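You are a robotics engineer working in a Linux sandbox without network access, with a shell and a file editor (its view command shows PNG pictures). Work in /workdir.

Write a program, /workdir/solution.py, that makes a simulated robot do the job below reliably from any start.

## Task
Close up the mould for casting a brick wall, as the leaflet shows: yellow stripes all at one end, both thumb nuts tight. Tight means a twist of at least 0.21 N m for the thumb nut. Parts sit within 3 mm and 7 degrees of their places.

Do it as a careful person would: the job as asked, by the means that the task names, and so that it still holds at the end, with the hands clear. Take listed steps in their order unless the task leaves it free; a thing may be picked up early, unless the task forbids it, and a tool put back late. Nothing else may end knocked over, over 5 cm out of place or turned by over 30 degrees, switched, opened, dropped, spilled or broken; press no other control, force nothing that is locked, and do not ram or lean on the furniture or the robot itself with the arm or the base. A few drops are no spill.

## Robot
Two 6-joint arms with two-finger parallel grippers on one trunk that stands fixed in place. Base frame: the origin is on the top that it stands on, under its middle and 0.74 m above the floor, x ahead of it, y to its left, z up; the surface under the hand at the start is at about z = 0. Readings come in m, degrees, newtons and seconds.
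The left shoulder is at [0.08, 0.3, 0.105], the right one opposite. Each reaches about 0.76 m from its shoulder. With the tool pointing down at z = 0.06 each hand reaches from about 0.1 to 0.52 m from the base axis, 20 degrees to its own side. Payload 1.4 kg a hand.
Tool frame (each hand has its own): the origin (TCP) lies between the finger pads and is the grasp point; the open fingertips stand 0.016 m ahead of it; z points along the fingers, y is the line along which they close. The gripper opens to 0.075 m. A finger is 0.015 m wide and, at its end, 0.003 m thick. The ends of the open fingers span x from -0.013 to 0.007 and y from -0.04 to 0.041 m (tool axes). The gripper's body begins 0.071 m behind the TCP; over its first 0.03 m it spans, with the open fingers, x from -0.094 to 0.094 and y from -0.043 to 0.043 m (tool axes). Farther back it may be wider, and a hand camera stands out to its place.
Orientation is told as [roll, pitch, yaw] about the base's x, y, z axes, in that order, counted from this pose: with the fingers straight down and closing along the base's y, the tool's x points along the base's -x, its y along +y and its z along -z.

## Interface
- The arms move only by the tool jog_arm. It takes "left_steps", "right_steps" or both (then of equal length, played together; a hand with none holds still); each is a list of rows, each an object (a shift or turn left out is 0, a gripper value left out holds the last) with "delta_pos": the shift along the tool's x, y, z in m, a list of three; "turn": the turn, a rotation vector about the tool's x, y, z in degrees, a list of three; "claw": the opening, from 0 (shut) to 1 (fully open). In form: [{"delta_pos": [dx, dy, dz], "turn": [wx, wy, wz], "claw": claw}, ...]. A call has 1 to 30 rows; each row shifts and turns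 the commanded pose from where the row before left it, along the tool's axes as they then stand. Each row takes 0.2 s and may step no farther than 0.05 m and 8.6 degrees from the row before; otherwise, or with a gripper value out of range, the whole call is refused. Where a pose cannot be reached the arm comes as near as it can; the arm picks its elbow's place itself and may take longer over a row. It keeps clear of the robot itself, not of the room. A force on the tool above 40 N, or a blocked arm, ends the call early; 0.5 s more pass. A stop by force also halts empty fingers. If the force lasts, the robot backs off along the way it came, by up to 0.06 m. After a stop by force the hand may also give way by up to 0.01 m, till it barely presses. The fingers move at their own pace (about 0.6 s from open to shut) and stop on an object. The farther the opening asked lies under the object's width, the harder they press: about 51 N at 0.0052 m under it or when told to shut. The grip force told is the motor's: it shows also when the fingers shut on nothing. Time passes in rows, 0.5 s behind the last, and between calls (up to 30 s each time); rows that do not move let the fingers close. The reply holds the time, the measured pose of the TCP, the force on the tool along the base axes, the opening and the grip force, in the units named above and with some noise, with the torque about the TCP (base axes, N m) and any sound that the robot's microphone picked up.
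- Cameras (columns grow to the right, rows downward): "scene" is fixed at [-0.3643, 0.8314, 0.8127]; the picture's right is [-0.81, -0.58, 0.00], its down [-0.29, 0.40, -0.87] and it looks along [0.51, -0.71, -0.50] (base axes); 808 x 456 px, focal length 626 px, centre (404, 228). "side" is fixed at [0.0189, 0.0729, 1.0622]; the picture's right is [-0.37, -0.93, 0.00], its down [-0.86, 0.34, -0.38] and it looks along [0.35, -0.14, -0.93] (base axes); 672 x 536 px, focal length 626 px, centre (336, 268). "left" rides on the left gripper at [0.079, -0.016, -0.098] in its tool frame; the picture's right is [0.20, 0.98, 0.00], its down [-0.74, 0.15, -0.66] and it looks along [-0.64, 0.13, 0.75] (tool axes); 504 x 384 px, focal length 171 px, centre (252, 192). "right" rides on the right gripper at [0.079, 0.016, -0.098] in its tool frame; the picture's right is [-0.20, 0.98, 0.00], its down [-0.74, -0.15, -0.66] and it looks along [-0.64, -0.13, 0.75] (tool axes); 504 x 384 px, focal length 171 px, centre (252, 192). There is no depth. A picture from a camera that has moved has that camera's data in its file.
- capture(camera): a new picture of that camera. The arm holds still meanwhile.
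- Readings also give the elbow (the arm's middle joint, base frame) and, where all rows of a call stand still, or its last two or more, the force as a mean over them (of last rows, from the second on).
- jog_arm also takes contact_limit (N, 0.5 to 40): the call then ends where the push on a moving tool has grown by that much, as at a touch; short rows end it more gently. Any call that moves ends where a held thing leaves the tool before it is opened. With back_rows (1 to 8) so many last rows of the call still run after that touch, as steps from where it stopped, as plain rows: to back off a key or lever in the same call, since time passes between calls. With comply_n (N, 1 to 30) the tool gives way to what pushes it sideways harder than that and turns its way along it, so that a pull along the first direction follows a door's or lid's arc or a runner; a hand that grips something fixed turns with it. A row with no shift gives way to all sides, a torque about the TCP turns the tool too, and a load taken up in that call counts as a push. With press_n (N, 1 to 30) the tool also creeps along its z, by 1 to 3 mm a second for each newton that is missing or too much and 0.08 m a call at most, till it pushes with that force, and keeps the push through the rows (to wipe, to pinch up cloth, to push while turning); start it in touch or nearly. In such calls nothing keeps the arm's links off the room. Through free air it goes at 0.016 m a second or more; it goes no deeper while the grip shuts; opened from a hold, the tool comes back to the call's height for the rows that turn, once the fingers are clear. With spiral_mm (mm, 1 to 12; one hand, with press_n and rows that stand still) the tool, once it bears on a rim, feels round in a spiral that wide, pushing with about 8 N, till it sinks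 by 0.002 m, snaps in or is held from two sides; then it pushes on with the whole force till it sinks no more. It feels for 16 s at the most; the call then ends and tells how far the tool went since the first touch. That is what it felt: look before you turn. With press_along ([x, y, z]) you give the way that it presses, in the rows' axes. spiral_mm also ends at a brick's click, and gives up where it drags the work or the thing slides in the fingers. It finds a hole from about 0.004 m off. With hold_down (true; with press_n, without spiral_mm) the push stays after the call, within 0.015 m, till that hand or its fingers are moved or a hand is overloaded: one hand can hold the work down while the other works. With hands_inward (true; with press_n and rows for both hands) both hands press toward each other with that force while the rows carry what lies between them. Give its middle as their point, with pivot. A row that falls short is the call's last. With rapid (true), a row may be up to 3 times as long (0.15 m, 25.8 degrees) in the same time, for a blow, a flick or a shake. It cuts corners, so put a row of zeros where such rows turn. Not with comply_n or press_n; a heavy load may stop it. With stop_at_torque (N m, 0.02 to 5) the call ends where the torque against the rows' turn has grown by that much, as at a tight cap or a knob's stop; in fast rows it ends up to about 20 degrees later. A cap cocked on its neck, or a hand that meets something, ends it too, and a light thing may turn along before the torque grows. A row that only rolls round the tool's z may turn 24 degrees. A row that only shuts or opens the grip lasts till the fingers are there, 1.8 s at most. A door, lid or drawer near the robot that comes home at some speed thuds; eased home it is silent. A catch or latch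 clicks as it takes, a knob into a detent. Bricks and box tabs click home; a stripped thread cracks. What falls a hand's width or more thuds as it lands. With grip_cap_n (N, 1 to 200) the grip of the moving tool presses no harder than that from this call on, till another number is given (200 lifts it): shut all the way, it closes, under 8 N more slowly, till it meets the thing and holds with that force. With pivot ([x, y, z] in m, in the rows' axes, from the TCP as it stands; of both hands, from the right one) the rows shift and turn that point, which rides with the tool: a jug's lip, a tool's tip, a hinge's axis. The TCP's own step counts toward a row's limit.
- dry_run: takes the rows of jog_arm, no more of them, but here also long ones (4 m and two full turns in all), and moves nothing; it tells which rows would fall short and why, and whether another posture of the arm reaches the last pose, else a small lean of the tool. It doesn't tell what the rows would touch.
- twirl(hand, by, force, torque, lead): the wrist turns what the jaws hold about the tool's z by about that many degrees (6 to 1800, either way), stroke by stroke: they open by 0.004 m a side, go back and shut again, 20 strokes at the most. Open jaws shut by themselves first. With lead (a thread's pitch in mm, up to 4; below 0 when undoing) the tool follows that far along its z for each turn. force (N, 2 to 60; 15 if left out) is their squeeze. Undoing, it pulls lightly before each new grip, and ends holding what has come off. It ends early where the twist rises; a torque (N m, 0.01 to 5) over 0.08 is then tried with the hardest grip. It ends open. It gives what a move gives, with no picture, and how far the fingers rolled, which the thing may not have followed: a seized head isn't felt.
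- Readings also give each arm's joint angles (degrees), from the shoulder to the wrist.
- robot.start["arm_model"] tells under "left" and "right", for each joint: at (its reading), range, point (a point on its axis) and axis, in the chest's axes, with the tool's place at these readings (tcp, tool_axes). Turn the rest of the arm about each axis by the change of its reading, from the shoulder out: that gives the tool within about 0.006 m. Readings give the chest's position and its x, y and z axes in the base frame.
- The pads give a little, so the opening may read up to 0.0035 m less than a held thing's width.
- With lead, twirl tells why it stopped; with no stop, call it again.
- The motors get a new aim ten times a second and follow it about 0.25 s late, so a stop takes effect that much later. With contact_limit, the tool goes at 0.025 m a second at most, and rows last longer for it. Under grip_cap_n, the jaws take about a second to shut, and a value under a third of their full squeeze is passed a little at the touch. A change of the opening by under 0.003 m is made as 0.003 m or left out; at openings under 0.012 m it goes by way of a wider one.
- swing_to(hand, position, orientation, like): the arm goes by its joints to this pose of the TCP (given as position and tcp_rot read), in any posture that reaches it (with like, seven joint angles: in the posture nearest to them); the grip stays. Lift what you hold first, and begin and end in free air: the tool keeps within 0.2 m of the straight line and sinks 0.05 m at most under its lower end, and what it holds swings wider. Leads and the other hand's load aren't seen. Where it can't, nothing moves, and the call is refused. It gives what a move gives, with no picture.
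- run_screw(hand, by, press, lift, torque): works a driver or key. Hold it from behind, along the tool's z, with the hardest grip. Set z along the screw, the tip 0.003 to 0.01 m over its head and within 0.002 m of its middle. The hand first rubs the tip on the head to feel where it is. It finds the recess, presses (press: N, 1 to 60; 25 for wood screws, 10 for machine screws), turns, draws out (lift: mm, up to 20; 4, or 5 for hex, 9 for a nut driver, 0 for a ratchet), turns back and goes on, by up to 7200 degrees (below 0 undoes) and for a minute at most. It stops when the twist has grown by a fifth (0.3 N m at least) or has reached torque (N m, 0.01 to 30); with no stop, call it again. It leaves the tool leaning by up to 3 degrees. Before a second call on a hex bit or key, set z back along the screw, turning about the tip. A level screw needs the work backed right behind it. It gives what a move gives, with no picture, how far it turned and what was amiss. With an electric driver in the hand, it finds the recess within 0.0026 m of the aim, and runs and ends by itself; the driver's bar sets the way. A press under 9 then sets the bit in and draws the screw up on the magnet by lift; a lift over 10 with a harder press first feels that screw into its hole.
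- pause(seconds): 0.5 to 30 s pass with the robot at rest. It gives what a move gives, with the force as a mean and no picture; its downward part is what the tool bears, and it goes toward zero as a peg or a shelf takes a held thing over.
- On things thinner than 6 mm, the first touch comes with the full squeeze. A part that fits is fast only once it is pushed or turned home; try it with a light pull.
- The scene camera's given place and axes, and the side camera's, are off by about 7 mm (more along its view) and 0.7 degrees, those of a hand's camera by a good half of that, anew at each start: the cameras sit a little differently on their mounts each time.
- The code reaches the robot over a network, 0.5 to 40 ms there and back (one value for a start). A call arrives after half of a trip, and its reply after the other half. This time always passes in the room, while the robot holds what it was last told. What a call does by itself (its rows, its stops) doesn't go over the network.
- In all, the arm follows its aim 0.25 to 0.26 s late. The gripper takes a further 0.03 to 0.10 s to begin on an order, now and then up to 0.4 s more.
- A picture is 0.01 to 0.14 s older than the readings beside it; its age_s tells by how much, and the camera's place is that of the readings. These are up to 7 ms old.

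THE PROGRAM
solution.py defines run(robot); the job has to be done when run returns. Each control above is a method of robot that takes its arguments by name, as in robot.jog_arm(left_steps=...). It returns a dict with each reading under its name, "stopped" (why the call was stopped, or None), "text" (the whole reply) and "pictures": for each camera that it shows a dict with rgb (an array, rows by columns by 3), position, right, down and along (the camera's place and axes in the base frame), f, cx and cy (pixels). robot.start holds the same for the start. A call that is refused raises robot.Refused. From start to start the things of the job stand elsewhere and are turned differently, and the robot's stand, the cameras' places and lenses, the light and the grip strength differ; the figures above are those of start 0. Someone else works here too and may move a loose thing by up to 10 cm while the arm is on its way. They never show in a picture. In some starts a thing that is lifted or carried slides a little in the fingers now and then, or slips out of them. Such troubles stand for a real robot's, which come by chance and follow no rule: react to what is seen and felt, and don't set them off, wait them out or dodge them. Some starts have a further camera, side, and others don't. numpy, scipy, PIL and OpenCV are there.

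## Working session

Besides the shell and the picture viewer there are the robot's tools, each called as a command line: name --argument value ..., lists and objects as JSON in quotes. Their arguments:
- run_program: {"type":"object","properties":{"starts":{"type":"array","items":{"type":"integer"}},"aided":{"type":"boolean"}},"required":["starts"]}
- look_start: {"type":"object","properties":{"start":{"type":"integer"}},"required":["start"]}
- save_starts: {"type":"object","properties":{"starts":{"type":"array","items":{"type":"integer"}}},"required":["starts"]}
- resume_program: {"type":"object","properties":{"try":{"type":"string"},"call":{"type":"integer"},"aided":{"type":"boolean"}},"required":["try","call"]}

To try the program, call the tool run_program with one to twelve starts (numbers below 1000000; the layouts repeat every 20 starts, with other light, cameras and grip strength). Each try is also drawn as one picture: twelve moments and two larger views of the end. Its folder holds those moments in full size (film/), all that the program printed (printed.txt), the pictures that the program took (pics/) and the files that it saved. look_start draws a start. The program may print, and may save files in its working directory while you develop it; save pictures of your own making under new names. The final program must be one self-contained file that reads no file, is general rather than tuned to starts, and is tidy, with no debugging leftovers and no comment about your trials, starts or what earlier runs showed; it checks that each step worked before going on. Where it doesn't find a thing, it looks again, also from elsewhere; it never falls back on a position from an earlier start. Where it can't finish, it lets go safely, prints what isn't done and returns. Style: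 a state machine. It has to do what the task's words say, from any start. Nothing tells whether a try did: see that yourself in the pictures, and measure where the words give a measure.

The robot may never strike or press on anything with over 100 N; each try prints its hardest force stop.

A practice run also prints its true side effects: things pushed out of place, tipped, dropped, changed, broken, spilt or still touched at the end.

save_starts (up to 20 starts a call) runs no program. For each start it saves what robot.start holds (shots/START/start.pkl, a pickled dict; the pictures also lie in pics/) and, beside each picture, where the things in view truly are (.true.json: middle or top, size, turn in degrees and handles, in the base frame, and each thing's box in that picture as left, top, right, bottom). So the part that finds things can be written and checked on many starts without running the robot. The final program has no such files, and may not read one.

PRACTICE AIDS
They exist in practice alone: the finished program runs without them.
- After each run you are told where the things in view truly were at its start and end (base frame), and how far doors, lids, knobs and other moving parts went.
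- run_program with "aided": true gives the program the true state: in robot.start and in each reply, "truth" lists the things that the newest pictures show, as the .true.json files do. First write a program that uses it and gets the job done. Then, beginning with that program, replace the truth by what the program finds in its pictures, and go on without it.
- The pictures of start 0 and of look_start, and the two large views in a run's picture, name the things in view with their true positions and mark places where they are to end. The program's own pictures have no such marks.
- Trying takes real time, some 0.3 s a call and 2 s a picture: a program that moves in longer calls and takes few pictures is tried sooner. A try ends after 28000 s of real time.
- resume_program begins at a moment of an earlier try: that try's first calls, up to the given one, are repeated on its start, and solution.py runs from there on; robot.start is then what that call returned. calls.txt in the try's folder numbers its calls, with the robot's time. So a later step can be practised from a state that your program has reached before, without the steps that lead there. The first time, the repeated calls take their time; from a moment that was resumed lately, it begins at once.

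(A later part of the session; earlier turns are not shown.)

```bash
cd /workdir && cat src/d_arm.py src/j_job.py
```

```text
from c_views import *


# ---------------------------------------------------------------------------
# One arm: moving it, and learning from its pictures where it truly is.
# ---------------------------------------------------------------------------

class Trouble(Exception):
    """A step went wrong; the state machine decides what to try next."""


# What is learnt about an arm, and how large each error is likely to be.
FOOT, FOOT_TILT, ZEROS, SAG, CAMERA = slice(0, 3), slice(3, 5), slice(5, 11), slice(11, 15), slice(15, 21)
ERROR_SIZES = np.r_[0.03, 0.03, 0.004, np.array([0.4, 1.2, 1, 0.7, 0.7, 2.5, 2, 2.5, 0.05, 0.05, 0.2, 0.2]) * DEG,
                    0.004, 0.003, 0.005, [0.4 * DEG] * 3]
USUAL_SAG = np.array([0.04, 0.0, 0.4, 1.15]) * DEG
USUAL_GRAIN = 1.0
CAMERA_DOUBT = np.r_[[0.7 * MM] * 3, [0.2 * DEG] * 3]


def gravity_torques(side, joints):
    """What the arm's own weight puts on its second to fifth joint."""
    frames = link_frames(side, joints)
    at = [frame[..., :3, 3] for frame in frames]
    ahead = frames[-1][..., :3, 2]
    weights = [(12.8, (at[1] + at[2]) / 2), (9.8, (at[2] + at[3]) / 2), (4.4, at[4]),
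               (3.9, at[4] + 0.02 * ahead), (5.9, at[4] + 0.09 * ahead)]
    return np.stack([sum(weight * (np.cross(UP, centre - at[joint]) * frames[joint][..., :3, axis]).sum(-1)
                         for weight, centre in weights[joint - 1:])
                     for joint, axis in ((1, 1), (2, 1), (3, 1), (4, 0))], -1)


def eased(count):
    """Shares of a way, for rows that start and end gently."""
    ramp = np.minimum(np.minimum(np.arange(1, count + 1), np.arange(count, 0, -1)) - 0.4, 2.0)
    return np.cumsum(ramp) / ramp.sum()


class Arm:
    def __init__(self, robot, side):
        self.robot, self.side, self.reply = robot, side, robot.start
        self.aim = self.reading
        self.claw = min(self.width / FULL_OPENING, 1.0)
        self.lens = robot.start["pictures"][side]
        self.told_mount = inverse(self.reading) @ camera_pose(self.lens)
        self.stand = np.eye(4)
        self.errors = np.zeros(len(ERROR_SIZES))
        self.sightings = []
        self.calibrated = False
        self.mat_colour = None
        self.shots = 0
        self.correction = np.eye(4)
        self.held = None

    @property
    def reading(self):
        return read_pose(self.reply, self.side)

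    @property
    def width(self):
        return self.reply[self.side + "_grip_width"]

    @property
    def force(self):
        return np.array(self.reply.get(self.side + "_mean force", self.reply[self.side + "_force"]))

    @property
    def joints(self):
        return self.true_joints(joints_for(self.side, self.reading), self.errors)

    @property
    def pose(self):
        return self.correction @ self.frames(self.joints)[-1]

    @property
    def load(self):
        """The held thing in the world."""
        return Thing(self.held.kind, self.pose @ self.held.pose)

    @property
    def mount(self):
        return self.told_mount @ motion(self.errors[CAMERA])

    @property
    def shoulder(self):
        return carry(self.root(self.errors), [SHOULDER[self.side]])[0]

    def root(self, errors):
        foot = SHOULDER[self.side] * [1, 1, 0]
        return self.stand @ shift(*foot) @ motion(np.r_[errors[FOOT], errors[FOOT_TILT], 0]) @ shift(*-foot)

    def true_joints(self, joints, errors):
        joints = joints + errors[ZEROS]
        joints[..., 1:5] += (USUAL_SAG + errors[SAG]) * gravity_torques(self.side, joints)
        return joints

    def told_joints(self, joints):
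        return 2 * joints - self.true_joints(joints - self.errors[ZEROS], self.errors) - self.errors[ZEROS]

    def frames(self, joints):
        root = self.root(self.errors)
        return [root @ frame for frame in link_frames(self.side, joints)]

    def joints_at(self, pose):
        return joints_for(self.side, inverse(self.root(self.errors)) @ pose)

    def room(self, joints):
        return joint_room(joints - self.errors[ZEROS])

    def told_pose(self, pose):
        joints = self.joints_at(inverse(self.correction) @ pose)
        if self.room(joints).min() < -1 * DEG:
            raise Trouble(f"the {self.side} arm cannot reach that far")
        return tool_pose(self.side, self.told_joints(joints))

    def beads(self, joints, opening, load=None):
        """Balls that fill the arm, and the load (a thing in the tool's frame) if there is one."""
        frames, hand = self.frames(joints), hand_beads(self.side, opening)
        if load:
            hand = np.vstack([hand, moved_beads(load.pose, part_beads(load.kind))])
        return np.concatenate([moved_beads(frames[-1], hand)]
                              + [moved_beads(frames[link], balls) for link, balls in LINK_BEADS.items()], -2)

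    def play(self, poses, opening=None, pressing=False, **options):
        """Send told poses as rows. Unless pressing, the next rows start from where the tool came to rest."""
        if opening is not None:
            self.claw = float(np.clip(opening / FULL_OPENING, 0, 1))
        for first in range(0, len(poses), 30):
            chain = np.array([self.aim, *poses[first:first + 30]])
            rows = [{"delta_pos": step[:3].tolist(), "turn": (step[3:] / DEG).tolist(), "claw": self.claw}
                    for step in step_of(inverse(chain[:-1]) @ chain[1:])]
            self.reply = self.robot.jog_arm(**{self.side + "_steps": rows}, **options)
            self.aim = chain[-1] if pressing and not self.reply["stopped"] else self.reading
            if self.reply["stopped"]:
                break
        return self.reply["stopped"]

    def follow(self, way):
        """Move through true joint angles, slowing down at each."""
        self.correction = np.eye(4)
        calls = [[]]
        for start, end in zip(way, way[1:]):
            told = self.told_joints(np.linspace(start, end, 200))
            poses = tool_pose(self.side, told)
            steps = step_of(inverse(poses[:-1]) @ poses[1:])
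            rows = np.r_[0, np.cumsum(np.maximum(norm(steps[:, :3]) / 0.035, norm(steps[:, 3:]) / (7.5 * DEG)))]
            legs = int(rows[-1] // 27) + 1
            for leg in range(legs):
                marks = (leg + eased(int(np.ceil(rows[-1] / legs)) + 2)) * rows[-1] / legs
                if len(calls[-1]) + len(marks) > 30:
                    calls.append([])
                calls[-1] += list(tool_pose(self.side, np.stack([np.interp(marks, rows, angle) for angle in told.T], -1)))
        for poses in calls:
            if self.play(poses, pressing=poses is not calls[-1]):
                raise Trouble(f"the {self.side} arm was stopped on its way: {self.reply['stopped']}")

    def slide(self, pose, stride=0.012, **options):
        """Move in a straight line to a true pose."""
        end = self.told_pose(pose)
        step = step_of(inverse(self.aim) @ end)
        count = int(max(norm(step[:3]) / stride, norm(step[3:]) / (5 * DEG))) + 2
        return self.play(between(self.aim, end, eased(count)), **options)

    def set_fingers(self, opening, **options):
        return self.play([self.aim] * 3, opening, **options)

    def photograph(self):
        """A picture; from a grainy camera the mean of several."""
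        shots = [self.robot.capture(camera=self.side)["pictures"][self.side] for _ in range(self.shots or 2)]
        frames = np.float32([shot["rgb"] for shot in shots])
        if not self.shots:
            grain = cv2.GaussianBlur((frames[0] - frames[1] * frames[0].mean() / frames[1].mean()).mean(-1), (0, 0), 1).std()
            self.shots = int(np.clip(np.round((grain / USUAL_GRAIN) ** 2), 1, 4))
            print("grain", self.side, grain, self.shots)  # dbg
        return dict(shots[-1], rgb=frames.mean(0))

    def look(self):
        picture = self.photograph()
        told = joints_for(self.side, camera_pose(picture) @ inverse(self.told_mount))
        view = View(picture, self.camera_at(told, self.errors))
        view.add_hand(self.mount, self.width, 2 if self.calibrated else 8)
        view.arm, view.told, view.mat_colour = self, told, self.mat_colour
        self.place(view)
        if self.calibrated:
            self.correction = view.pose @ inverse(self.camera_at(told, self.errors))
        return view

    def place(self, view):
        """Work out where the picture was taken, and remember it where the grid leaves no doubt."""
        view.pose = self.camera_at(view.told, self.errors)
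        if len(view.lines[0]) < 40:
            return
        if self.calibrated:
            fixed = fit_to_grid(view, CAMERA_DOUBT, GRID_SPAN, (2, 1.5, 1, 0.7, 0.5, 0.4))
        else:
            square_up(view)
            fixed = fit_to_grid(view, 40 * CAMERA_DOUBT, ANY_SPAN, (3, 2, 1, 0.7, 0.5, 0.4, 0.4))
        if fixed and not self.held and len(self.sightings) < 40:
            self.sightings.append((view.told, view.pose))

    def camera_at(self, told, errors):
        tool = tool_pose(self.side, self.true_joints(told, errors))
        return self.root(errors) @ tool @ self.told_mount @ motion(errors[CAMERA])

    def calibrate(self):
        """Fit the arm's errors to the camera poses that the grid gave; return each pose's misfit."""
        told, seen = map(np.array, zip(*self.sightings))

        def misfit(errors):
            model = self.camera_at(told, errors)
            gap = (model - seen)[:, :3, 3]
            gap[:, :2] = wrap(gap[:, :2], GRID)
            return np.c_[gap, step_of(model @ inverse(seen))[:, 3:]] / CAMERA_DOUBT

        for scale in (100, 30, 10, 5, 3, 3):
            error = misfit(self.errors)
            slope = np.stack([(misfit(self.errors + probe) - error).ravel() * 1e4
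                              for probe in np.diag(ERROR_SIZES) * 1e-4], -1)
            weighted = slope.T * np.repeat(1 / (1 + np.mean(error ** 2, 1) / scale ** 2) ** 2, 6)
            step = np.linalg.solve(weighted @ slope + np.eye(len(self.errors)),
                                   -weighted @ error.ravel() - self.errors / ERROR_SIZES)
            self.errors = self.errors + step * ERROR_SIZES
        return np.sqrt(np.mean(misfit(self.errors) ** 2, 1))
from i_moves import *


# ---------------------------------------------------------------------------
# The job as a state machine: each state does one thing and returns the next.
# ---------------------------------------------------------------------------

JUST_GRIPPED = np.r_[2 * MM, 0.5 * MM, 0.01 * MM, 1e-4, 1e-4, 0.5 * DEG]
IN_HAND = np.r_[0.4 * MM, 0.3 * MM, 0.3 * MM, 0.2 * DEG, 0.3 * DEG, 0.2 * DEG]


class Job:
    def __init__(self, robot):
        self.robot = robot
        self.place = Workplace(robot)
        self.seats = leaflet_seats()
        self.seat = self.move = None

    @property
    def arm(self):
        return self.move.arm

    @property
    def stack(self):
        return self.place.of_kind(BASE) + [seat.part for seat in self.seats if seat.part]

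    def seat_pose(self, seat):
        return self.place.of_kind(seat.on)[0].pose @ seat.place

    def calibrate(self):
        place = self.place
        place.find_mat()
        place.calibrate(place.right, 16)
        place.calibrate(place.left, 11)
        return self.identify

    def identify(self):
        place, views = self.place, list(self.place.views)
        leaflet = find_leaflet(views, [])
        if leaflet:
            place.things.append(leaflet)
            place.unknown = [ANY_PART]
        for kind in SEARCH_ORDER:
            place.identify(kind, views)
        print("missing", [kind.name for kind in SEARCH_ORDER if len(place.of_kind(kind)) < kind.count])  # dbg
        place.things.append(Thing(RESTS, shift(z=-PLATE.rest) @ place.of_kind(PLATE)[0].pose))
        place.unknown = []
        return self.choose

    def choose(self):
        place = self.place
        self.seat = seat = next((seat for seat in self.seats if not seat.part), None)
        if not seat:
            return None
        loose = [thing for thing in place.of_kind(seat.kind) if thing not in self.stack]
        end = self.seat_pose(seat)
        part = min(loose, key=lambda part: norm(part.middle - place.right.shoulder))
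        self.move = Planner(place, part).plan(end, hover_height(seat, end))
        print("==", seat.kind.name, self.arm.side, round(self.move.cost, 1), "lean", round(180 - tilt_of(self.move.grasp.pose) / DEG), "" if self.move.spot is None else "relay")  # dbg
        if np.isinf(self.move.cost):
            raise Trouble("no grasp")
        return self.approach

    def go(self, tool):
        if not any(self.place.travel(self.arm, self.arm.joints_at(tool)) for _ in range(2)):
            raise Trouble(f"the {self.arm.side} arm found no free way")

    def approach(self):
        place, move, arm, part = self.place, self.move, self.arm, self.move.part
        place.rest(place.other(arm))
        arm.set_fingers(move.grasp.opening(TAKING_GAP))
        self.go(backed_off(move.taking))
        view = place.look(arm)
        before = part.pose
        found, doubt = slide_to_edges([view], part, place.things)
        worth = merit(evidence([view], part, place.besides(part)))[0]
        note(view, "approach", [part], f"{found:.2f} {worth:.2f}", (part.pose - before)[:3, 3] * 1000, truth(self, part))  # dbg
        move.taking = part.pose @ inverse(before) @ move.taking
        return self.grip

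    def grip(self):
        place, move, arm, part = self.place, self.move, self.arm, self.move.part
        arm.slide(move.taking, 0.006, contact_limit=15)
        print("  at grasp", step_of(inverse(move.taking) @ arm.pose) * MD)  # dbg
        arm.set_fingers(0, grip_cap_n=18 if part.kind.soft else 200)
        view = place.look(arm)
        before = part.pose
        frame = flat(*arm.pose[:2, 3], yaw_of(arm.pose @ turn(2, np.pi / 2)) + np.pi / 2, arm.pose[2, 3])
        local = inverse(frame) @ part.pose
        wanted = inverse(frame) @ arm.pose @ inverse(move.grasp.pose)
        twist = wrap(step_of(wanted @ inverse(nearest_alike(part.kind, local, wanted)))[5])
        middle = carry(local, [part.kind.middle])[0]
        part.pose = frame @ flat(middle[0], 0, twist) @ shift(*-middle[:2]) @ local
        squash = np.diag([1, min((arm.width + 0.3 * MM) / move.grasp.width, 1) if part.kind.soft else 1, 1, 1])
        part.pose = part.pose @ squash
        found, doubt = fit([view], [part], place.things, frame, JUST_GRIPPED)
        arm.held = Thing(part.kind, inverse(arm.pose) @ part.pose @ inverse(squash))
        arm.squash, arm.gripped = squash, arm.held.pose
        note(view, "grip", [part], f"{found:.2f} w{arm.width * 1000:.1f} tw{twist / DEG:.1f}", (part.pose - before)[:2, 3] * 1000, arm.held.pose[:3, 3] * 1000)  # dbg
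        place.things.remove(part)
        arm.slide(backed_off(arm.pose))
        return self.carry if move.spot is None else self.put_down

    def put_down(self):
        arm, move = self.arm, self.move
        rest = nearest_alike(move.part.kind, move.spot, move.leaving @ arm.held.pose)
        self.go(backed_off(rest @ inverse(arm.held.pose)))
        self.place.look(arm)
        for height in (6 * MM, -1.5 * MM):
            arm.slide(shift(z=height) @ rest @ inverse(arm.held.pose), 0.004)
        self.let_go()
        return self.choose

    def let_go(self):
        arm, move = self.arm, self.move
        move.part.pose = arm.load.pose if move.spot is None else shift(*(arm.load.pose - move.spot)[:2, 3]) @ move.spot
        arm.slide(arm.pose)
        arm.set_fingers(move.grasp.opening(LEAVING_GAP))
        arm.held = None
        arm.slide(backed_off(arm.pose), 0.008)
        self.place.things.append(move.part)

    def aim_for(self, height):
        """The tool's pose that holds the load upright at a height over its seat."""
        arm, seat = self.arm, self.seat
        end = nearest_alike(seat.kind, self.seat_pose(seat), self.move.leaving @ arm.held.pose)
        return shift(z=height) @ end @ inverse(arm.held.pose)

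    def carry(self):
        seat = self.seat
        self.go(self.aim_for(hover_height(seat, self.seat_pose(seat))))
        return self.align

    def offset(self):
        """Where the load is in its seat's frame."""
        load = self.arm.load
        return step_of(inverse(nearest_alike(load.kind, self.seat_pose(self.seat), load.pose)) @ load.pose)

    def sight(self):
        """Look at the load over its seat."""
        arm, stack = self.arm, self.stack
        view = self.place.look(arm)
        load, before = arm.load, stack[0].pose
        seen, _ = fit([view], stack, [load], before, ON_TABLE * [0.1, 0.1, 1, 1, 1, 0.02])
        load.pose = arm.pose @ arm.gripped @ arm.squash
        found, doubt = fit([view], [load], stack, arm.pose, IN_HAND)
        arm.held.pose = inverse(arm.pose) @ load.pose @ inverse(arm.squash)
        change = step_of(arm.held.pose @ inverse(arm.gripped))  # dbg
        note(view, "sight", [load, *stack], f"{seen:.2f} {found:.2f}", (stack[0].pose - before)[:2, 3] * 1000, change * MD, self.offset() * MD, truth(self, arm.load))  # dbg

    def align(self):
        arm, seat = self.arm, self.seat
        self.sight()
        for _ in range(2):
            arm.slide(self.aim_for(seat.depth + 3 * MM), 0.004)
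            self.sight()
            offset = self.offset()
            if norm(offset[:2]) + abs(offset[5]) * seat.kind.size[0] / 2 < 0.7 * MM:
                break
        return self.insert

    def insert(self):
        arm, seat = self.arm, self.seat
        arm.slide(self.aim_for(seat.depth - 4 * MM), 0.002, pressing=True)
        print("  first", self.offset() * MD, arm.force)  # dbg
        if self.offset()[2] > seat.depth - 1.5 * MM:
            arm.play([arm.aim] * 3, press_n=5, spiral_mm=4, press_along=list(-arm.pose[2, :3]))
            print("  spiral", self.offset() * MD, arm.force)  # dbg
        if self.offset()[2] > seat.depth - 1.5 * MM:
            self.sight()  # dbg
            arm.slide(shift(z=4 * MM) @ arm.pose, 0.002)
            seat.troubles += 1
            return self.align if seat.troubles < 3 else None
        for _ in range(8):
            before = self.offset()[2]
            arm.slide(shift(z=-min(before + 2 * MM, 6 * MM)) @ arm.pose, 0.002, pressing=True)
            print("  down", self.offset() * MD, arm.force)  # dbg
            if before - self.offset()[2] < 2 * MM or self.offset()[2] < 0.5 * MM:
                break
        self.sight()  # dbg
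        return self.release

    def release(self):
        arm, move, seat = self.arm, self.move, self.seat
        self.let_go()
        view = self.place.look(arm)
        stack = self.stack
        move.part.pose = nearest_alike(seat.kind, self.seat_pose(seat), move.part.pose)
        fit([view], stack, [move.part], stack[0].pose, ON_TABLE * [0.1, 0.1, 1, 1, 1, 0.02])
        found, _ = slide_to_edges([view], move.part, stack)
        offset = step_of(inverse(nearest_alike(seat.kind, self.seat_pose(seat), move.part.pose)) @ move.part.pose)
        note(view, "released", [move.part, *stack], f"{found:.2f}", offset * MD, truth(self, move.part))  # dbg
        seat.part = move.part
        return self.choose

    def work(self, state):
        while state:
            checkpoint(self, state)  # dbg
            state = state()


def run(robot):
    job = Job(robot)
    job.work(job.calibrate)
```

```bash
cd /workdir && cat src/e_planning.py src/g_grasps.py src/h_workplace.py src/i_moves.py
```

```text
from d_arm import *


# ---------------------------------------------------------------------------
# Finding free ways and places to look from.
# ---------------------------------------------------------------------------

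WAY_MARGIN, WAY_HEIGHT = 0.016, 0.042
LINK_COUNT = sum(len(balls) for balls in LINK_BEADS.values())
UPPER_ARM_SHAPE = column(0, 0, -0.04, UPPER_ARM, 0.045)
JOINT_COST = np.array([1.0, 1.0, 1.0, 0.5, 0.5, 0.25])


def clearance(balls, obstacles, limit=0.04, floor=0.0):
    """For each set of balls its least distance to the obstacles and to the table, up to the limit."""
    sets = balls.reshape(-1, *balls.shape[-2:])
    least = np.minimum((sets[..., 2] - sets[..., 3]).min(1) - floor, limit)
    for first in range(0, sets.shape[1], 32):
        centres, radii = sets[:, first:first + 32, :3], sets[:, first:first + 32, 3]
        middle = centres.mean(1)
        reach = (norm(centres - middle[:, None]) + radii).max(1)
        for obstacle in obstacles:
            near = np.flatnonzero(obstacle.distance(middle) - reach < least)
            if len(near):
                least[near] = np.minimum(least[near], (obstacle.distance(centres[near]) - radii[near]).min(1))
    return least.reshape(balls.shape[:-2])


def arm_clearance(arm, joints, balls, obstacles, limit=0.04):
    """The clearance of balls on the arm from the obstacles, and of those on the hand from the arm's own upper arm."""
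    on_hand = carry(inverse(arm.frames(joints)[1]), balls[..., :-LINK_COUNT, :3])
    own = (UPPER_ARM_SHAPE.distance(on_hand) - balls[..., :-LINK_COUNT, 3]).min(-1)
    return np.minimum(own, clearance(balls, obstacles, limit))


def hand_poses(arm, spots, lean=0.0, roll=0.0, side_lean=0.0):
    """Tool poses at the spots, leaning outward and sideways from straight down and rolled from the arm's heading."""
    heading = np.arctan2(*(spots - arm.shoulder)[..., 1::-1].T)
    return (flat(spots[..., 0], spots[..., 1], heading, spots[..., 2]) @ turn(1, -lean) @ turn(0, side_lean)
            @ POINT_DOWN @ turn(2, roll))


def high_poses(arm, count, random):
    """Joint angles that put the hand somewhere over the table."""
    heading, out = random.uniform(-2.2, 2.2, count), random.uniform(0.12, 0.55, count)
    spots = np.c_[arm.shoulder[:2] + out[:, None] * np.c_[np.cos(heading), np.sin(heading)],
                  random.uniform(0.06, 0.24, count)]
    angles = random.uniform([-20, -115, -22], [50, 115, 22], (count, 3)) * DEG
    joints = arm.joints_at(hand_poses(arm, spots, *angles.T))
    return joints[arm.room(joints) > 4 * DEG]


def shortest_chain(nodes, passable):
    """The shortest chain of nodes from the first to the second whose links are all passable, or None."""
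    costs = norm((nodes[:, None] - nodes) * JOINT_COST)
    costs = costs + 0.1 * costs ** 2 + 0.1
    passed = set()
    for _ in range(150):
        lengths, before = dijkstra(costs, indices=1, return_predecessors=True)
        if np.isinf(lengths[0]):
            break
        chain = [0]
        while chain[-1] != 1:
            chain.append(before[chain[-1]])
        for a, b in zip(chain, chain[1:]):
            if (a, b) not in passed and not passable(spaced(nodes[a], nodes[b], 2 * DEG)).all():
                costs[a, b] = costs[b, a] = np.inf
                break
            passed.add((a, b))
        else:
            return nodes[chain]
    return None


def free_way(arm, goal, obstacles, random):
    """Joint angles to pass through on a free way to the goal, or None. Only near its ends may it be tight or low."""
    ends = np.array([arm.joints, goal])
    end_tools, end_balls = arm.frames(ends)[-1], arm.beads(ends, arm.width, arm.held)
    end_room, end_height = arm_clearance(arm, ends, end_balls, obstacles), clearance(end_balls, [], 1)

    def free(joints):
        from_ends = norm(arm.frames(joints)[-1][:, None, :3, 3] - end_tools[:, :3, 3])
        room = np.minimum((end_room - 0.3 * np.abs(end_room) - MM + 0.08 * from_ends).min(1), WAY_MARGIN)
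        height = np.minimum((end_height - 3 * MM + 0.2 * from_ends).min(1), WAY_HEIGHT)
        balls = arm.beads(joints, arm.width, arm.held)
        return (arm_clearance(arm, joints, balls, obstacles, WAY_MARGIN) >= room) & (clearance(balls, [], 1) >= height)

    above = [arm.joints_at(shift(z=height) @ end_tools) for height in (0.02, 0.045, 0.07, 0.1)]
    above += [ends - [0, lift * DEG, 0, 0, 0, 0] for lift in (5, 12, 22)]
    near_ends = np.repeat(ends, 80, 0) + random.normal(0, 1, (160, 6)) * np.array([7, 12, 10, 12, 5, 12]) * DEG
    along = ends[0] + random.random((160, 1)) * (goal - ends[0]) + random.normal([0, -0.3, 0, 0, 0, 0], 0.25, (160, 6))
    nodes = ends
    for more in (above, [near_ends, along, high_poses(arm, 400, random)]):
        more = np.vstack(more)
        more = more[arm.room(more) > DEG]
        nodes = np.vstack([nodes, more[free(more)]]) if len(more) else nodes
        way = shortest_chain(nodes, free)
        if way is not None:
            return way
    return None


def sharpness(arm, joints, spots, opening):
    """How many pixels a millimetre at each spot would get from each posture; 0 where the picture misses it."""
    view = View(arm.lens, arm.mount)
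    view.add_hand(arm.mount, opening, 10)
    view.free[:12] = view.free[:, :12] = view.free[:, -12:] = 0
    tools = arm.frames(joints)[-1]
    pixels, depth = view.project(carry(inverse(tools), spots))
    to_eye = (tools @ arm.mount)[:, None, :3, 3] - spots
    return view.shows(pixels) * view.focal * MM / norm(to_eye) * np.sqrt(np.maximum(unit(to_eye)[..., 2], 0))
from f_finding import *


# ---------------------------------------------------------------------------
# Choosing how to hold a part, so that it can be both taken and put down.
# ---------------------------------------------------------------------------

TIP_CORNERS = np.array([[x, 0, FINGERTIP] for x in FINGER[0, 1:3]])
TIP_COUNT = int((FINGER_BEADS[:, 2] > -0.015).sum())
TIP_FLOOR = 1.5 * MM
TAKING_GAP, LEAVING_GAP, BACK_OFF = 7 * MM, 3.5 * MM, 0.042


@dataclass
class Grasp:
    """The tool's pose in the part's frame, and the part's width between the fingers."""
    pose: np.ndarray
    width: float
    cost: float

    def opening(self, gap):
        return min(self.width + 2 * gap, FULL_OPENING)


def grasps_of(kind):
    large = kind.radius > 0.05
    covered = min(kind.size[2] - kind.grip, 0.014)
    azimuths = {np.pi: (0, np.pi / 2), 2 * np.pi: (0, np.pi)}.get(kind.period, (0,))
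    leans = np.arange(-37.5, 38, 7.5) if large else np.arange(-82.5, 83, 7.5)
    grasps = []
    for azimuth, lean, along in itertools.product(azimuths, leans * DEG, (0, -0.02, 0.02, -0.04, 0.04)[:5 if large else 1]):
        pose = flat(along, 0, azimuth, kind.grip + covered / 2) @ turn(1, lean) @ POINT_DOWN
        pose = pose @ shift(MM, 0, covered / 2 - FINGERTIP)
        pose[2, 3] += max(kind.grip - 3 * MM * (kind.grip > 0.01) - carry(pose, TIP_CORNERS)[:, 2].min(), 0)
        grasps.append(Grasp(pose, np.ptp(kind.corners @ pose[:3, 1]), (lean / 0.5) ** 2 + (along / 0.03) ** 2))
    return grasps


def alike(kind, pose):
    """The poses in which the thing looks just as it does in this one."""
    return pose @ turn(2, np.arange(0, 2 * np.pi - 1e-6, kind.period or 10 * DEG))


def above_table(tools):
    low = carry(tools, TIP_CORNERS)[..., 2].min(-1)
    return shift(z=np.maximum(TIP_FLOOR - low, 0)) @ tools


def backed_off(tools, distance=BACK_OFF):
    return shift(*np.moveaxis(unit(UP - tools[..., :3, 2]) * distance, -1, 0)) @ tools


def stance_costs(arm, stops, opening, obstacles):
    """How awkward it is for the hand to pass through each column of tool poses; inf where it cannot."""
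    joints = arm.joints_at(stops)
    room = arm.room(joints).min(0)
    costs = np.full(len(room), np.inf)
    able = (room > 2.5 * DEG) & (np.abs(stops[0, :, 2, 1]) < 0.45)
    if able.any():
        joints = joints[:, able]
        balls = arm.beads(joints, opening)
        tips = np.r_[:TIP_COUNT, len(FINGER_BEADS):len(FINGER_BEADS) + TIP_COUNT]
        at_tips = clearance(balls[..., tips, :] + [0, 0, 4 * MM, 0], obstacles, 6 * MM).min(0)
        elsewhere = arm_clearance(arm, joints, np.delete(balls, tips, -2), obstacles, 0.025).min(0)
        cost = (3 * (1 - at_tips / (6 * MM)) ** 2 + 4 * (1 - elsewhere / 0.025) ** 4
                + np.maximum(1 - room[able] / (15 * DEG), 0) ** 2 + 0.2 * (joints[0, :, 5] / 2) ** 2)
        costs[able] = np.where((at_tips > 1.5 * MM) & (elsewhere > 3 * MM), cost, np.inf)
    return costs


def best_stances(arm, grasps, poses, obstacles, gap, rise=None):
    """For each grasp the least cost of holding a part at one of the poses, and the tool's pose for it.

    With a rise the hand also has to come straight down from that height.
    """
    tools = above_table(poses[:, None] @ np.array([grasp.pose for grasp in grasps]))
    costs = np.full(tools.shape[:2], np.inf)
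    level = np.abs(tools[..., 2, 1]) < 0.08
    widths = np.round([grasp.opening(gap) for grasp in grasps], 4)
    for opening in np.unique(widths):
        chosen = level & (widths == opening)
        stops = [backed_off(tools[chosen], distance) for distance in (0, BACK_OFF / 2, BACK_OFF)]
        if rise:
            stops += [shift(z=height) @ tools[chosen] for height in (rise / 2, rise)]
        costs[chosen] = stance_costs(arm, np.array(stops), opening, obstacles)
    best = costs.argmin(0), np.arange(len(grasps))
    return costs[best], tools[best]
from g_grasps import *


# ---------------------------------------------------------------------------
# The workplace: both arms, what is known to lie where, and looking round.
# ---------------------------------------------------------------------------

# Close to the shoulder, where nothing stands in the way: heading, lean, roll and side lean in degrees.
FIRST_LOOKS = ((0, 25, 0, 0), (-8, 30, 35, 0), (10, 15, -25, 10), (25, 30, -45, 0), (35, 20, 10, -10), (15, 38, 0, 0))


SEARCH_ORDER = (LOWER, UPPER, PLATE, RACK, BASE, CUP, DOOR, VENT, NUT, RISER, COLLAR, WINDOW)


def table_spots(span, gap):
    x, y = (spaced(low, high, gap) for low, high in span.T)
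    return np.stack(np.broadcast_arrays(x[:, None], y, 0), -1).reshape(-1, 3)


def span_round(spot, reach):
    return np.clip(spot[:2] + np.array([[-reach], [reach]]), *WORK_SPAN)


def sure_merit(kind):
    return 1.05 if kind.radius > 0.05 and kind is not RACK else 0.8


class Workplace:
    def __init__(self, robot):
        self.left, self.right = self.arms = Arm(robot, "left"), Arm(robot, "right")
        self.home = self.right.reading
        self.random = np.random.default_rng(0)
        self.things = []
        self.views = []
        self.unknown = [ANY_PART, ANY_LEAFLET]

    @property
    def stand(self):
        """The place of the robot's base, from where the right hand truly was at the start."""
        arm = self.right
        hand = arm.frames(arm.true_joints(joints_for(arm.side, self.home), arm.errors))[-1]
        return shift(*(hand - self.home)[:2, 3])

    def other(self, arm):
        return self.left if arm is self.right else self.right

    def of_kind(self, kind):
        return [thing for thing in self.things if thing.kind is kind]

    def besides(self, *things):
        return [thing for thing in self.things if thing not in things]

    def obstacles(self, arm, ignore=(), other_joints=None):
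        other = self.other(arm)
        joints = other.joints if other_joints is None else other_joints
        doubt = 0.005 if other.calibrated else 0.03
        balls = other.beads(joints, other.width)[2 * len(FINGER_BEADS):]
        tip = other.frames(joints)[-1][:3, 3]
        found = [column(x, y, z - r - doubt, z + r + doubt, r + doubt) for x, y, z, r in [*balls[::2], [*tip, 0.05]]]
        found += [obstacle for thing in self.besides(*ignore) for obstacle in obstacles_of(thing)]
        return ROOM + self.unknown + robot_stand(self.stand) + found

    def travel(self, arm, goal):
        """Move the arm to these joint angles by a free way; False if there is none."""
        way = free_way(arm, goal, self.obstacles(arm), self.random)
        if way is not None:
            arm.follow(way)
        return way is not None

    def look(self, arm):
        view, other = arm.look(), self.other(arm)
        view.add_robot(np.vstack([arm.beads(arm.joints, arm.width)[-LINK_COUNT:], moved_beads(self.stand, STAND_BEADS),
                                  other.beads(other.joints, other.width)[2 * len(FINGER_BEADS):]]))
        self.views = self.views[-59:] + [view]
        return view

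    def near_shoulder(self, arm, heading, out, height, *angles):
        spot = arm.shoulder * [1, 1, 0] + [out * np.cos(heading), out * np.sin(heading), height]
        return arm.joints_at(hand_poses(arm, spot, *angles))

    def rest_joints(self, arm):
        return self.near_shoulder(arm, (15 if arm is self.left else 0) * DEG, 0.17, 0.17)

    def rest(self, arm):
        goal = self.rest_joints(arm)
        if norm(arm.joints - goal) > 6 * DEG and not any(self.travel(arm, goal) for _ in range(3)):
            raise Trouble(f"the {arm.side} arm found no free way back")

    def find_mat(self):
        """Draw both hands in, then find where the robot stands by the mat."""
        arm = self.right
        for each in self.arms:
            each.follow([each.joints, self.rest_joints(each)])
            each.set_fingers(0.015)
        for out in (0.26, 0.29, 0.23):
            for heading, *angles in np.array(FIRST_LOOKS) * DEG:
                arm.follow([arm.joints, self.near_shoulder(arm, heading, out, 0.17, *angles)])
                self.look(arm)
                if arm.sightings:
                    arm.calibrate()
            if len(arm.sightings) >= 4:
                return self.settle(arm)
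        raise Trouble("the work mat was not found")

    def settle(self, arm):
        """Calibrate the arm and bring its pictures into line with the grid and the border of the mat."""
        arm.calibrate()
        views = [view for view in self.views if view.arm is arm]
        for view in views:
            view.pose = arm.camera_at(view.told, arm.errors)
        arm.stand = shift(*arm.errors[:2]) @ shift(*mat_offset(views)) @ arm.stand
        arm.errors[:2] = 0
        arm.sightings = []
        for view in views:
            arm.place(view)
        arm.calibrate()
        arm.mat_colour = np.median([view.mat_colour for view in views if view.mat_colour is not None], 0)
        for view in views:
            view.mat_colour = arm.mat_colour if view.mat_colour is None else view.mat_colour
        if not self.left.sightings:
            self.left.stand = self.stand

    def lookouts(self, arm, spots):
        """Free postures, how much room each leaves, and how well each shows each spot."""
        postures = high_poses(arm, 5000, self.random)
        room = arm_clearance(arm, postures, arm.beads(postures, arm.width), self.obstacles(arm))
        postures, room = postures[room > 0.018], room[room > 0.018]
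        return postures, room, np.minimum(sharpness(arm, postures, spots, arm.width), 1.0) ** 2

    def survey(self, arm, count, span=WORK_SPAN, earlier=()):
        """Look over a part of the table from the postures that show most of what has been seen least."""
        self.rest(self.other(arm))
        spots, views = table_spots(span, np.ptp(span, axis=0).max() / 28), []
        seen = np.zeros(len(spots))
        for view in earlier:
            seen += view.shows(view.project(spots)[0]) * (view.focal * MM / norm(spots - view.eye)) ** 2 / 2
        postures, room, shown = self.lookouts(arm, spots)
        on_mat = ((spots[:, :2] > MAT_SPAN[0]) & (spots[:, :2] < MAT_SPAN[1])).all(1) * (not arm.calibrated)
        for number in range(count):
            gain = (1 - np.exp(-2 * shown)) @ (np.exp(-2 * seen) + on_mat * (0.03 if number > 4 else 0.3))
            gain = gain / (1 + 0.25 * norm((postures - arm.joints) * JOINT_COST))
            gain *= room > (0.018 if len(arm.sightings) > 3 else 0.035)
            for best in np.argsort(-gain)[:5]:
                if gain[best] > 0 and self.travel(arm, postures[best]):
                    views.append(self.look(arm))
                    seen += shown[best]
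                    room[norm(postures - postures[best]) < 30 * DEG] = 0
                    break
            if arm.sightings and not arm.calibrated:
                arm.calibrate()
        return views

    def calibrate(self, arm, count):
        self.survey(arm, count, earlier=self.views)
        if len(arm.sightings) < 5:
            raise Trouble(f"the {arm.side} camera has seen too little of the mat")
        arm.calibrated = True
        self.settle(arm)

    def nearer_arm(self, spot):
        return min(self.arms, key=lambda arm: norm(arm.shoulder - spot) + 0.1 * (arm is self.left))

    def identify(self, kind, views, span=WORK_SPAN):
        """Add the missing things of this kind that the pictures show; doubtful ones get a closer look first."""
        for thing, worth in find(views, kind, self.things, kind.count - len(self.of_kind(kind)), span)[:3]:
            if len(self.of_kind(kind)) == kind.count or worth < 0.45:
                break
            if worth > sure_merit(kind) or self.confirm(thing):
                self.things.append(thing)

    def confirm(self, thing):
        """Look at a thing closely from three sides; true if it is there."""
        close = self.survey(self.nearer_arm(thing.middle), 3, span_round(thing.middle, 0.012))
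        poses = poses_near(thing.kind, thing.middle * [1, 1, 0] + UP * thing.kind.rest, yaw_of(thing.pose))
        best, worth = search(close, thing.kind, poses, self.things, 0.006)
        thing.pose = best.pose
        found, _ = slide_to_edges(close, thing, self.things)
        print("  confirm", thing.kind.name, thing.middle * 1000, round(worth, 2), round(found, 2))  # dbg
        return found > 0.45 and worth > (0.35 if thing.kind is WINDOW else 0.85 * sure_merit(thing.kind))
from h_workplace import *


# ---------------------------------------------------------------------------
# The steps of the leaflet, and planning one pick and place.
# ---------------------------------------------------------------------------

@dataclass(eq=False)
class Seat:
    """Where a part belongs on another, and how deep it sinks after meeting what guides it."""
    step: int
    kind: Kind
    on: Kind
    place: np.ndarray
    depth: float
    part: Thing = None
    troubles: int = 0


def leaflet_seats():
    rows = [(2, LOWER, BASE, (0, 0, 9), 3),
            (3, WINDOW, LOWER, (*WINDOWS[0], 5), 7), (3, VENT, LOWER, (*VENT_HOLE, 5), 7),
            (3, WINDOW, LOWER, (*WINDOWS[1], 5), 7), (3, DOOR, LOWER, (*DOORWAY, 5), 7),
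            (4, UPPER, LOWER, (0, 0, 18), 12),
            (5, PLATE, BASE, (0, 0, 43), 37),
            *[(6, COLLAR, BASE, (x, 0, 53), 27) for x in STUDS],
            *[(7, NUT, BASE, (x, 0, 63), 17) for x in STUDS],
            *[(8, RISER, PLATE, (*at, 2), 8) for at in AIR_HOLES], (8, CUP, PLATE, (*GATE, 3), 7)]
    return [Seat(step, kind, on, shift(*np.array(at) * MM), depth * MM) for step, kind, on, at, depth in rows]


@dataclass
class Move:
    """Which arm takes which part in which grasp, and where it puts it."""
    cost: float
    arm: Arm
    part: Thing
    grasp: Grasp
    taking: np.ndarray
    leaving: np.ndarray
    spot: np.ndarray = None


def nearest_alike(kind, pose, wanted):
    """Of the poses in which the thing looks as it does in this one, the one least turned from the wanted one."""
    relative = inverse(pose) @ wanted
    yaw = np.arctan2(relative[1, 0] - relative[0, 1], relative[0, 0] + relative[1, 1])
    return pose @ turn(2, yaw - wrap(yaw, kind.period) if kind.period else yaw)


def hover_height(seat, pose):
    return max(seat.depth + 0.008, WAY_HEIGHT - pose[2, 3])


class Planner:
    """Plans how to bring one part to a pose: in one grasp, or by way of a free spot on the table."""

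    def __init__(self, place, part):
        self.place, self.part, self.grasps = place, part, grasps_of(part.kind)
        self.obstacles = {arm: place.obstacles(arm, [part], place.rest_joints(place.other(arm))) for arm in place.arms}

    def stances(self, pose, gap=TAKING_GAP, rise=None):
        return {arm: best_stances(arm, self.grasps, alike(self.part.kind, pose), obstacles, gap, rise)
                for arm, obstacles in self.obstacles.items()}

    def link(self, taking, leaving):
        moves = []
        for arm in self.place.arms:
            costs = taking[arm][0] + leaving[arm][0] + [grasp.cost for grasp in self.grasps]
            best = costs.argmin()
            moves.append(Move(costs[best] + 0.3 * (arm is self.place.left), arm, self.part, self.grasps[best],
                              taking[arm][1][best], leaving[arm][1][best]))
        return min(moves, key=lambda move: move.cost)

    def free_poses(self, count):
        """Poses for the part to rest in on the table, the roomiest and handiest first."""
        kind, random = self.part.kind, self.place.random
        ways = np.array([way for way in ways_to_lie(kind) if way[2, 2] > min(self.part.pose[2, 2], 0.9) - 0.5])
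        spots = random.uniform(*WORK_SPAN + [[0.05], [-0.05]], (3000, 2))
        poses = flat(*spots.T, random.uniform(-np.pi, np.pi, len(spots)), -kind.rest) @ random.choice(ways, len(spots))
        room = clearance(moved_beads(poses, part_beads(kind)), self.obstacles[self.place.right], 0.04, -1)
        reach = np.array([norm(poses[:, :3, 3] - arm.shoulder) for arm in self.place.arms])
        unhandy = np.maximum(np.abs(reach - 0.32) - 0.08, 0)
        unhandy = unhandy.sum(0) if norm(self.part.middle - self.place.right.shoulder) > 0.45 else unhandy[1]
        order = np.argsort(unhandy - 2 * room + 0.05 * random.random(len(room)))
        return poses[order[room[order] > 0.012][:count]]

    def plan(self, end, rise):
        """The move to make first, with the cost of the whole plan."""
        taking, leaving = self.stances(self.part.pose), self.stances(end, LEAVING_GAP, rise)
        best = self.link(taking, leaving)
        for tried, pose in enumerate(self.free_poses(40)):
            if best.cost < 7 + 0.3 * tried:
                break
            there = self.stances(pose)
            first = self.link(taking, there)
            first.cost += self.link(there, leaving).cost + 3
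            first.spot = pose
            best = min(best, first, key=lambda move: move.cost)
        return best
```

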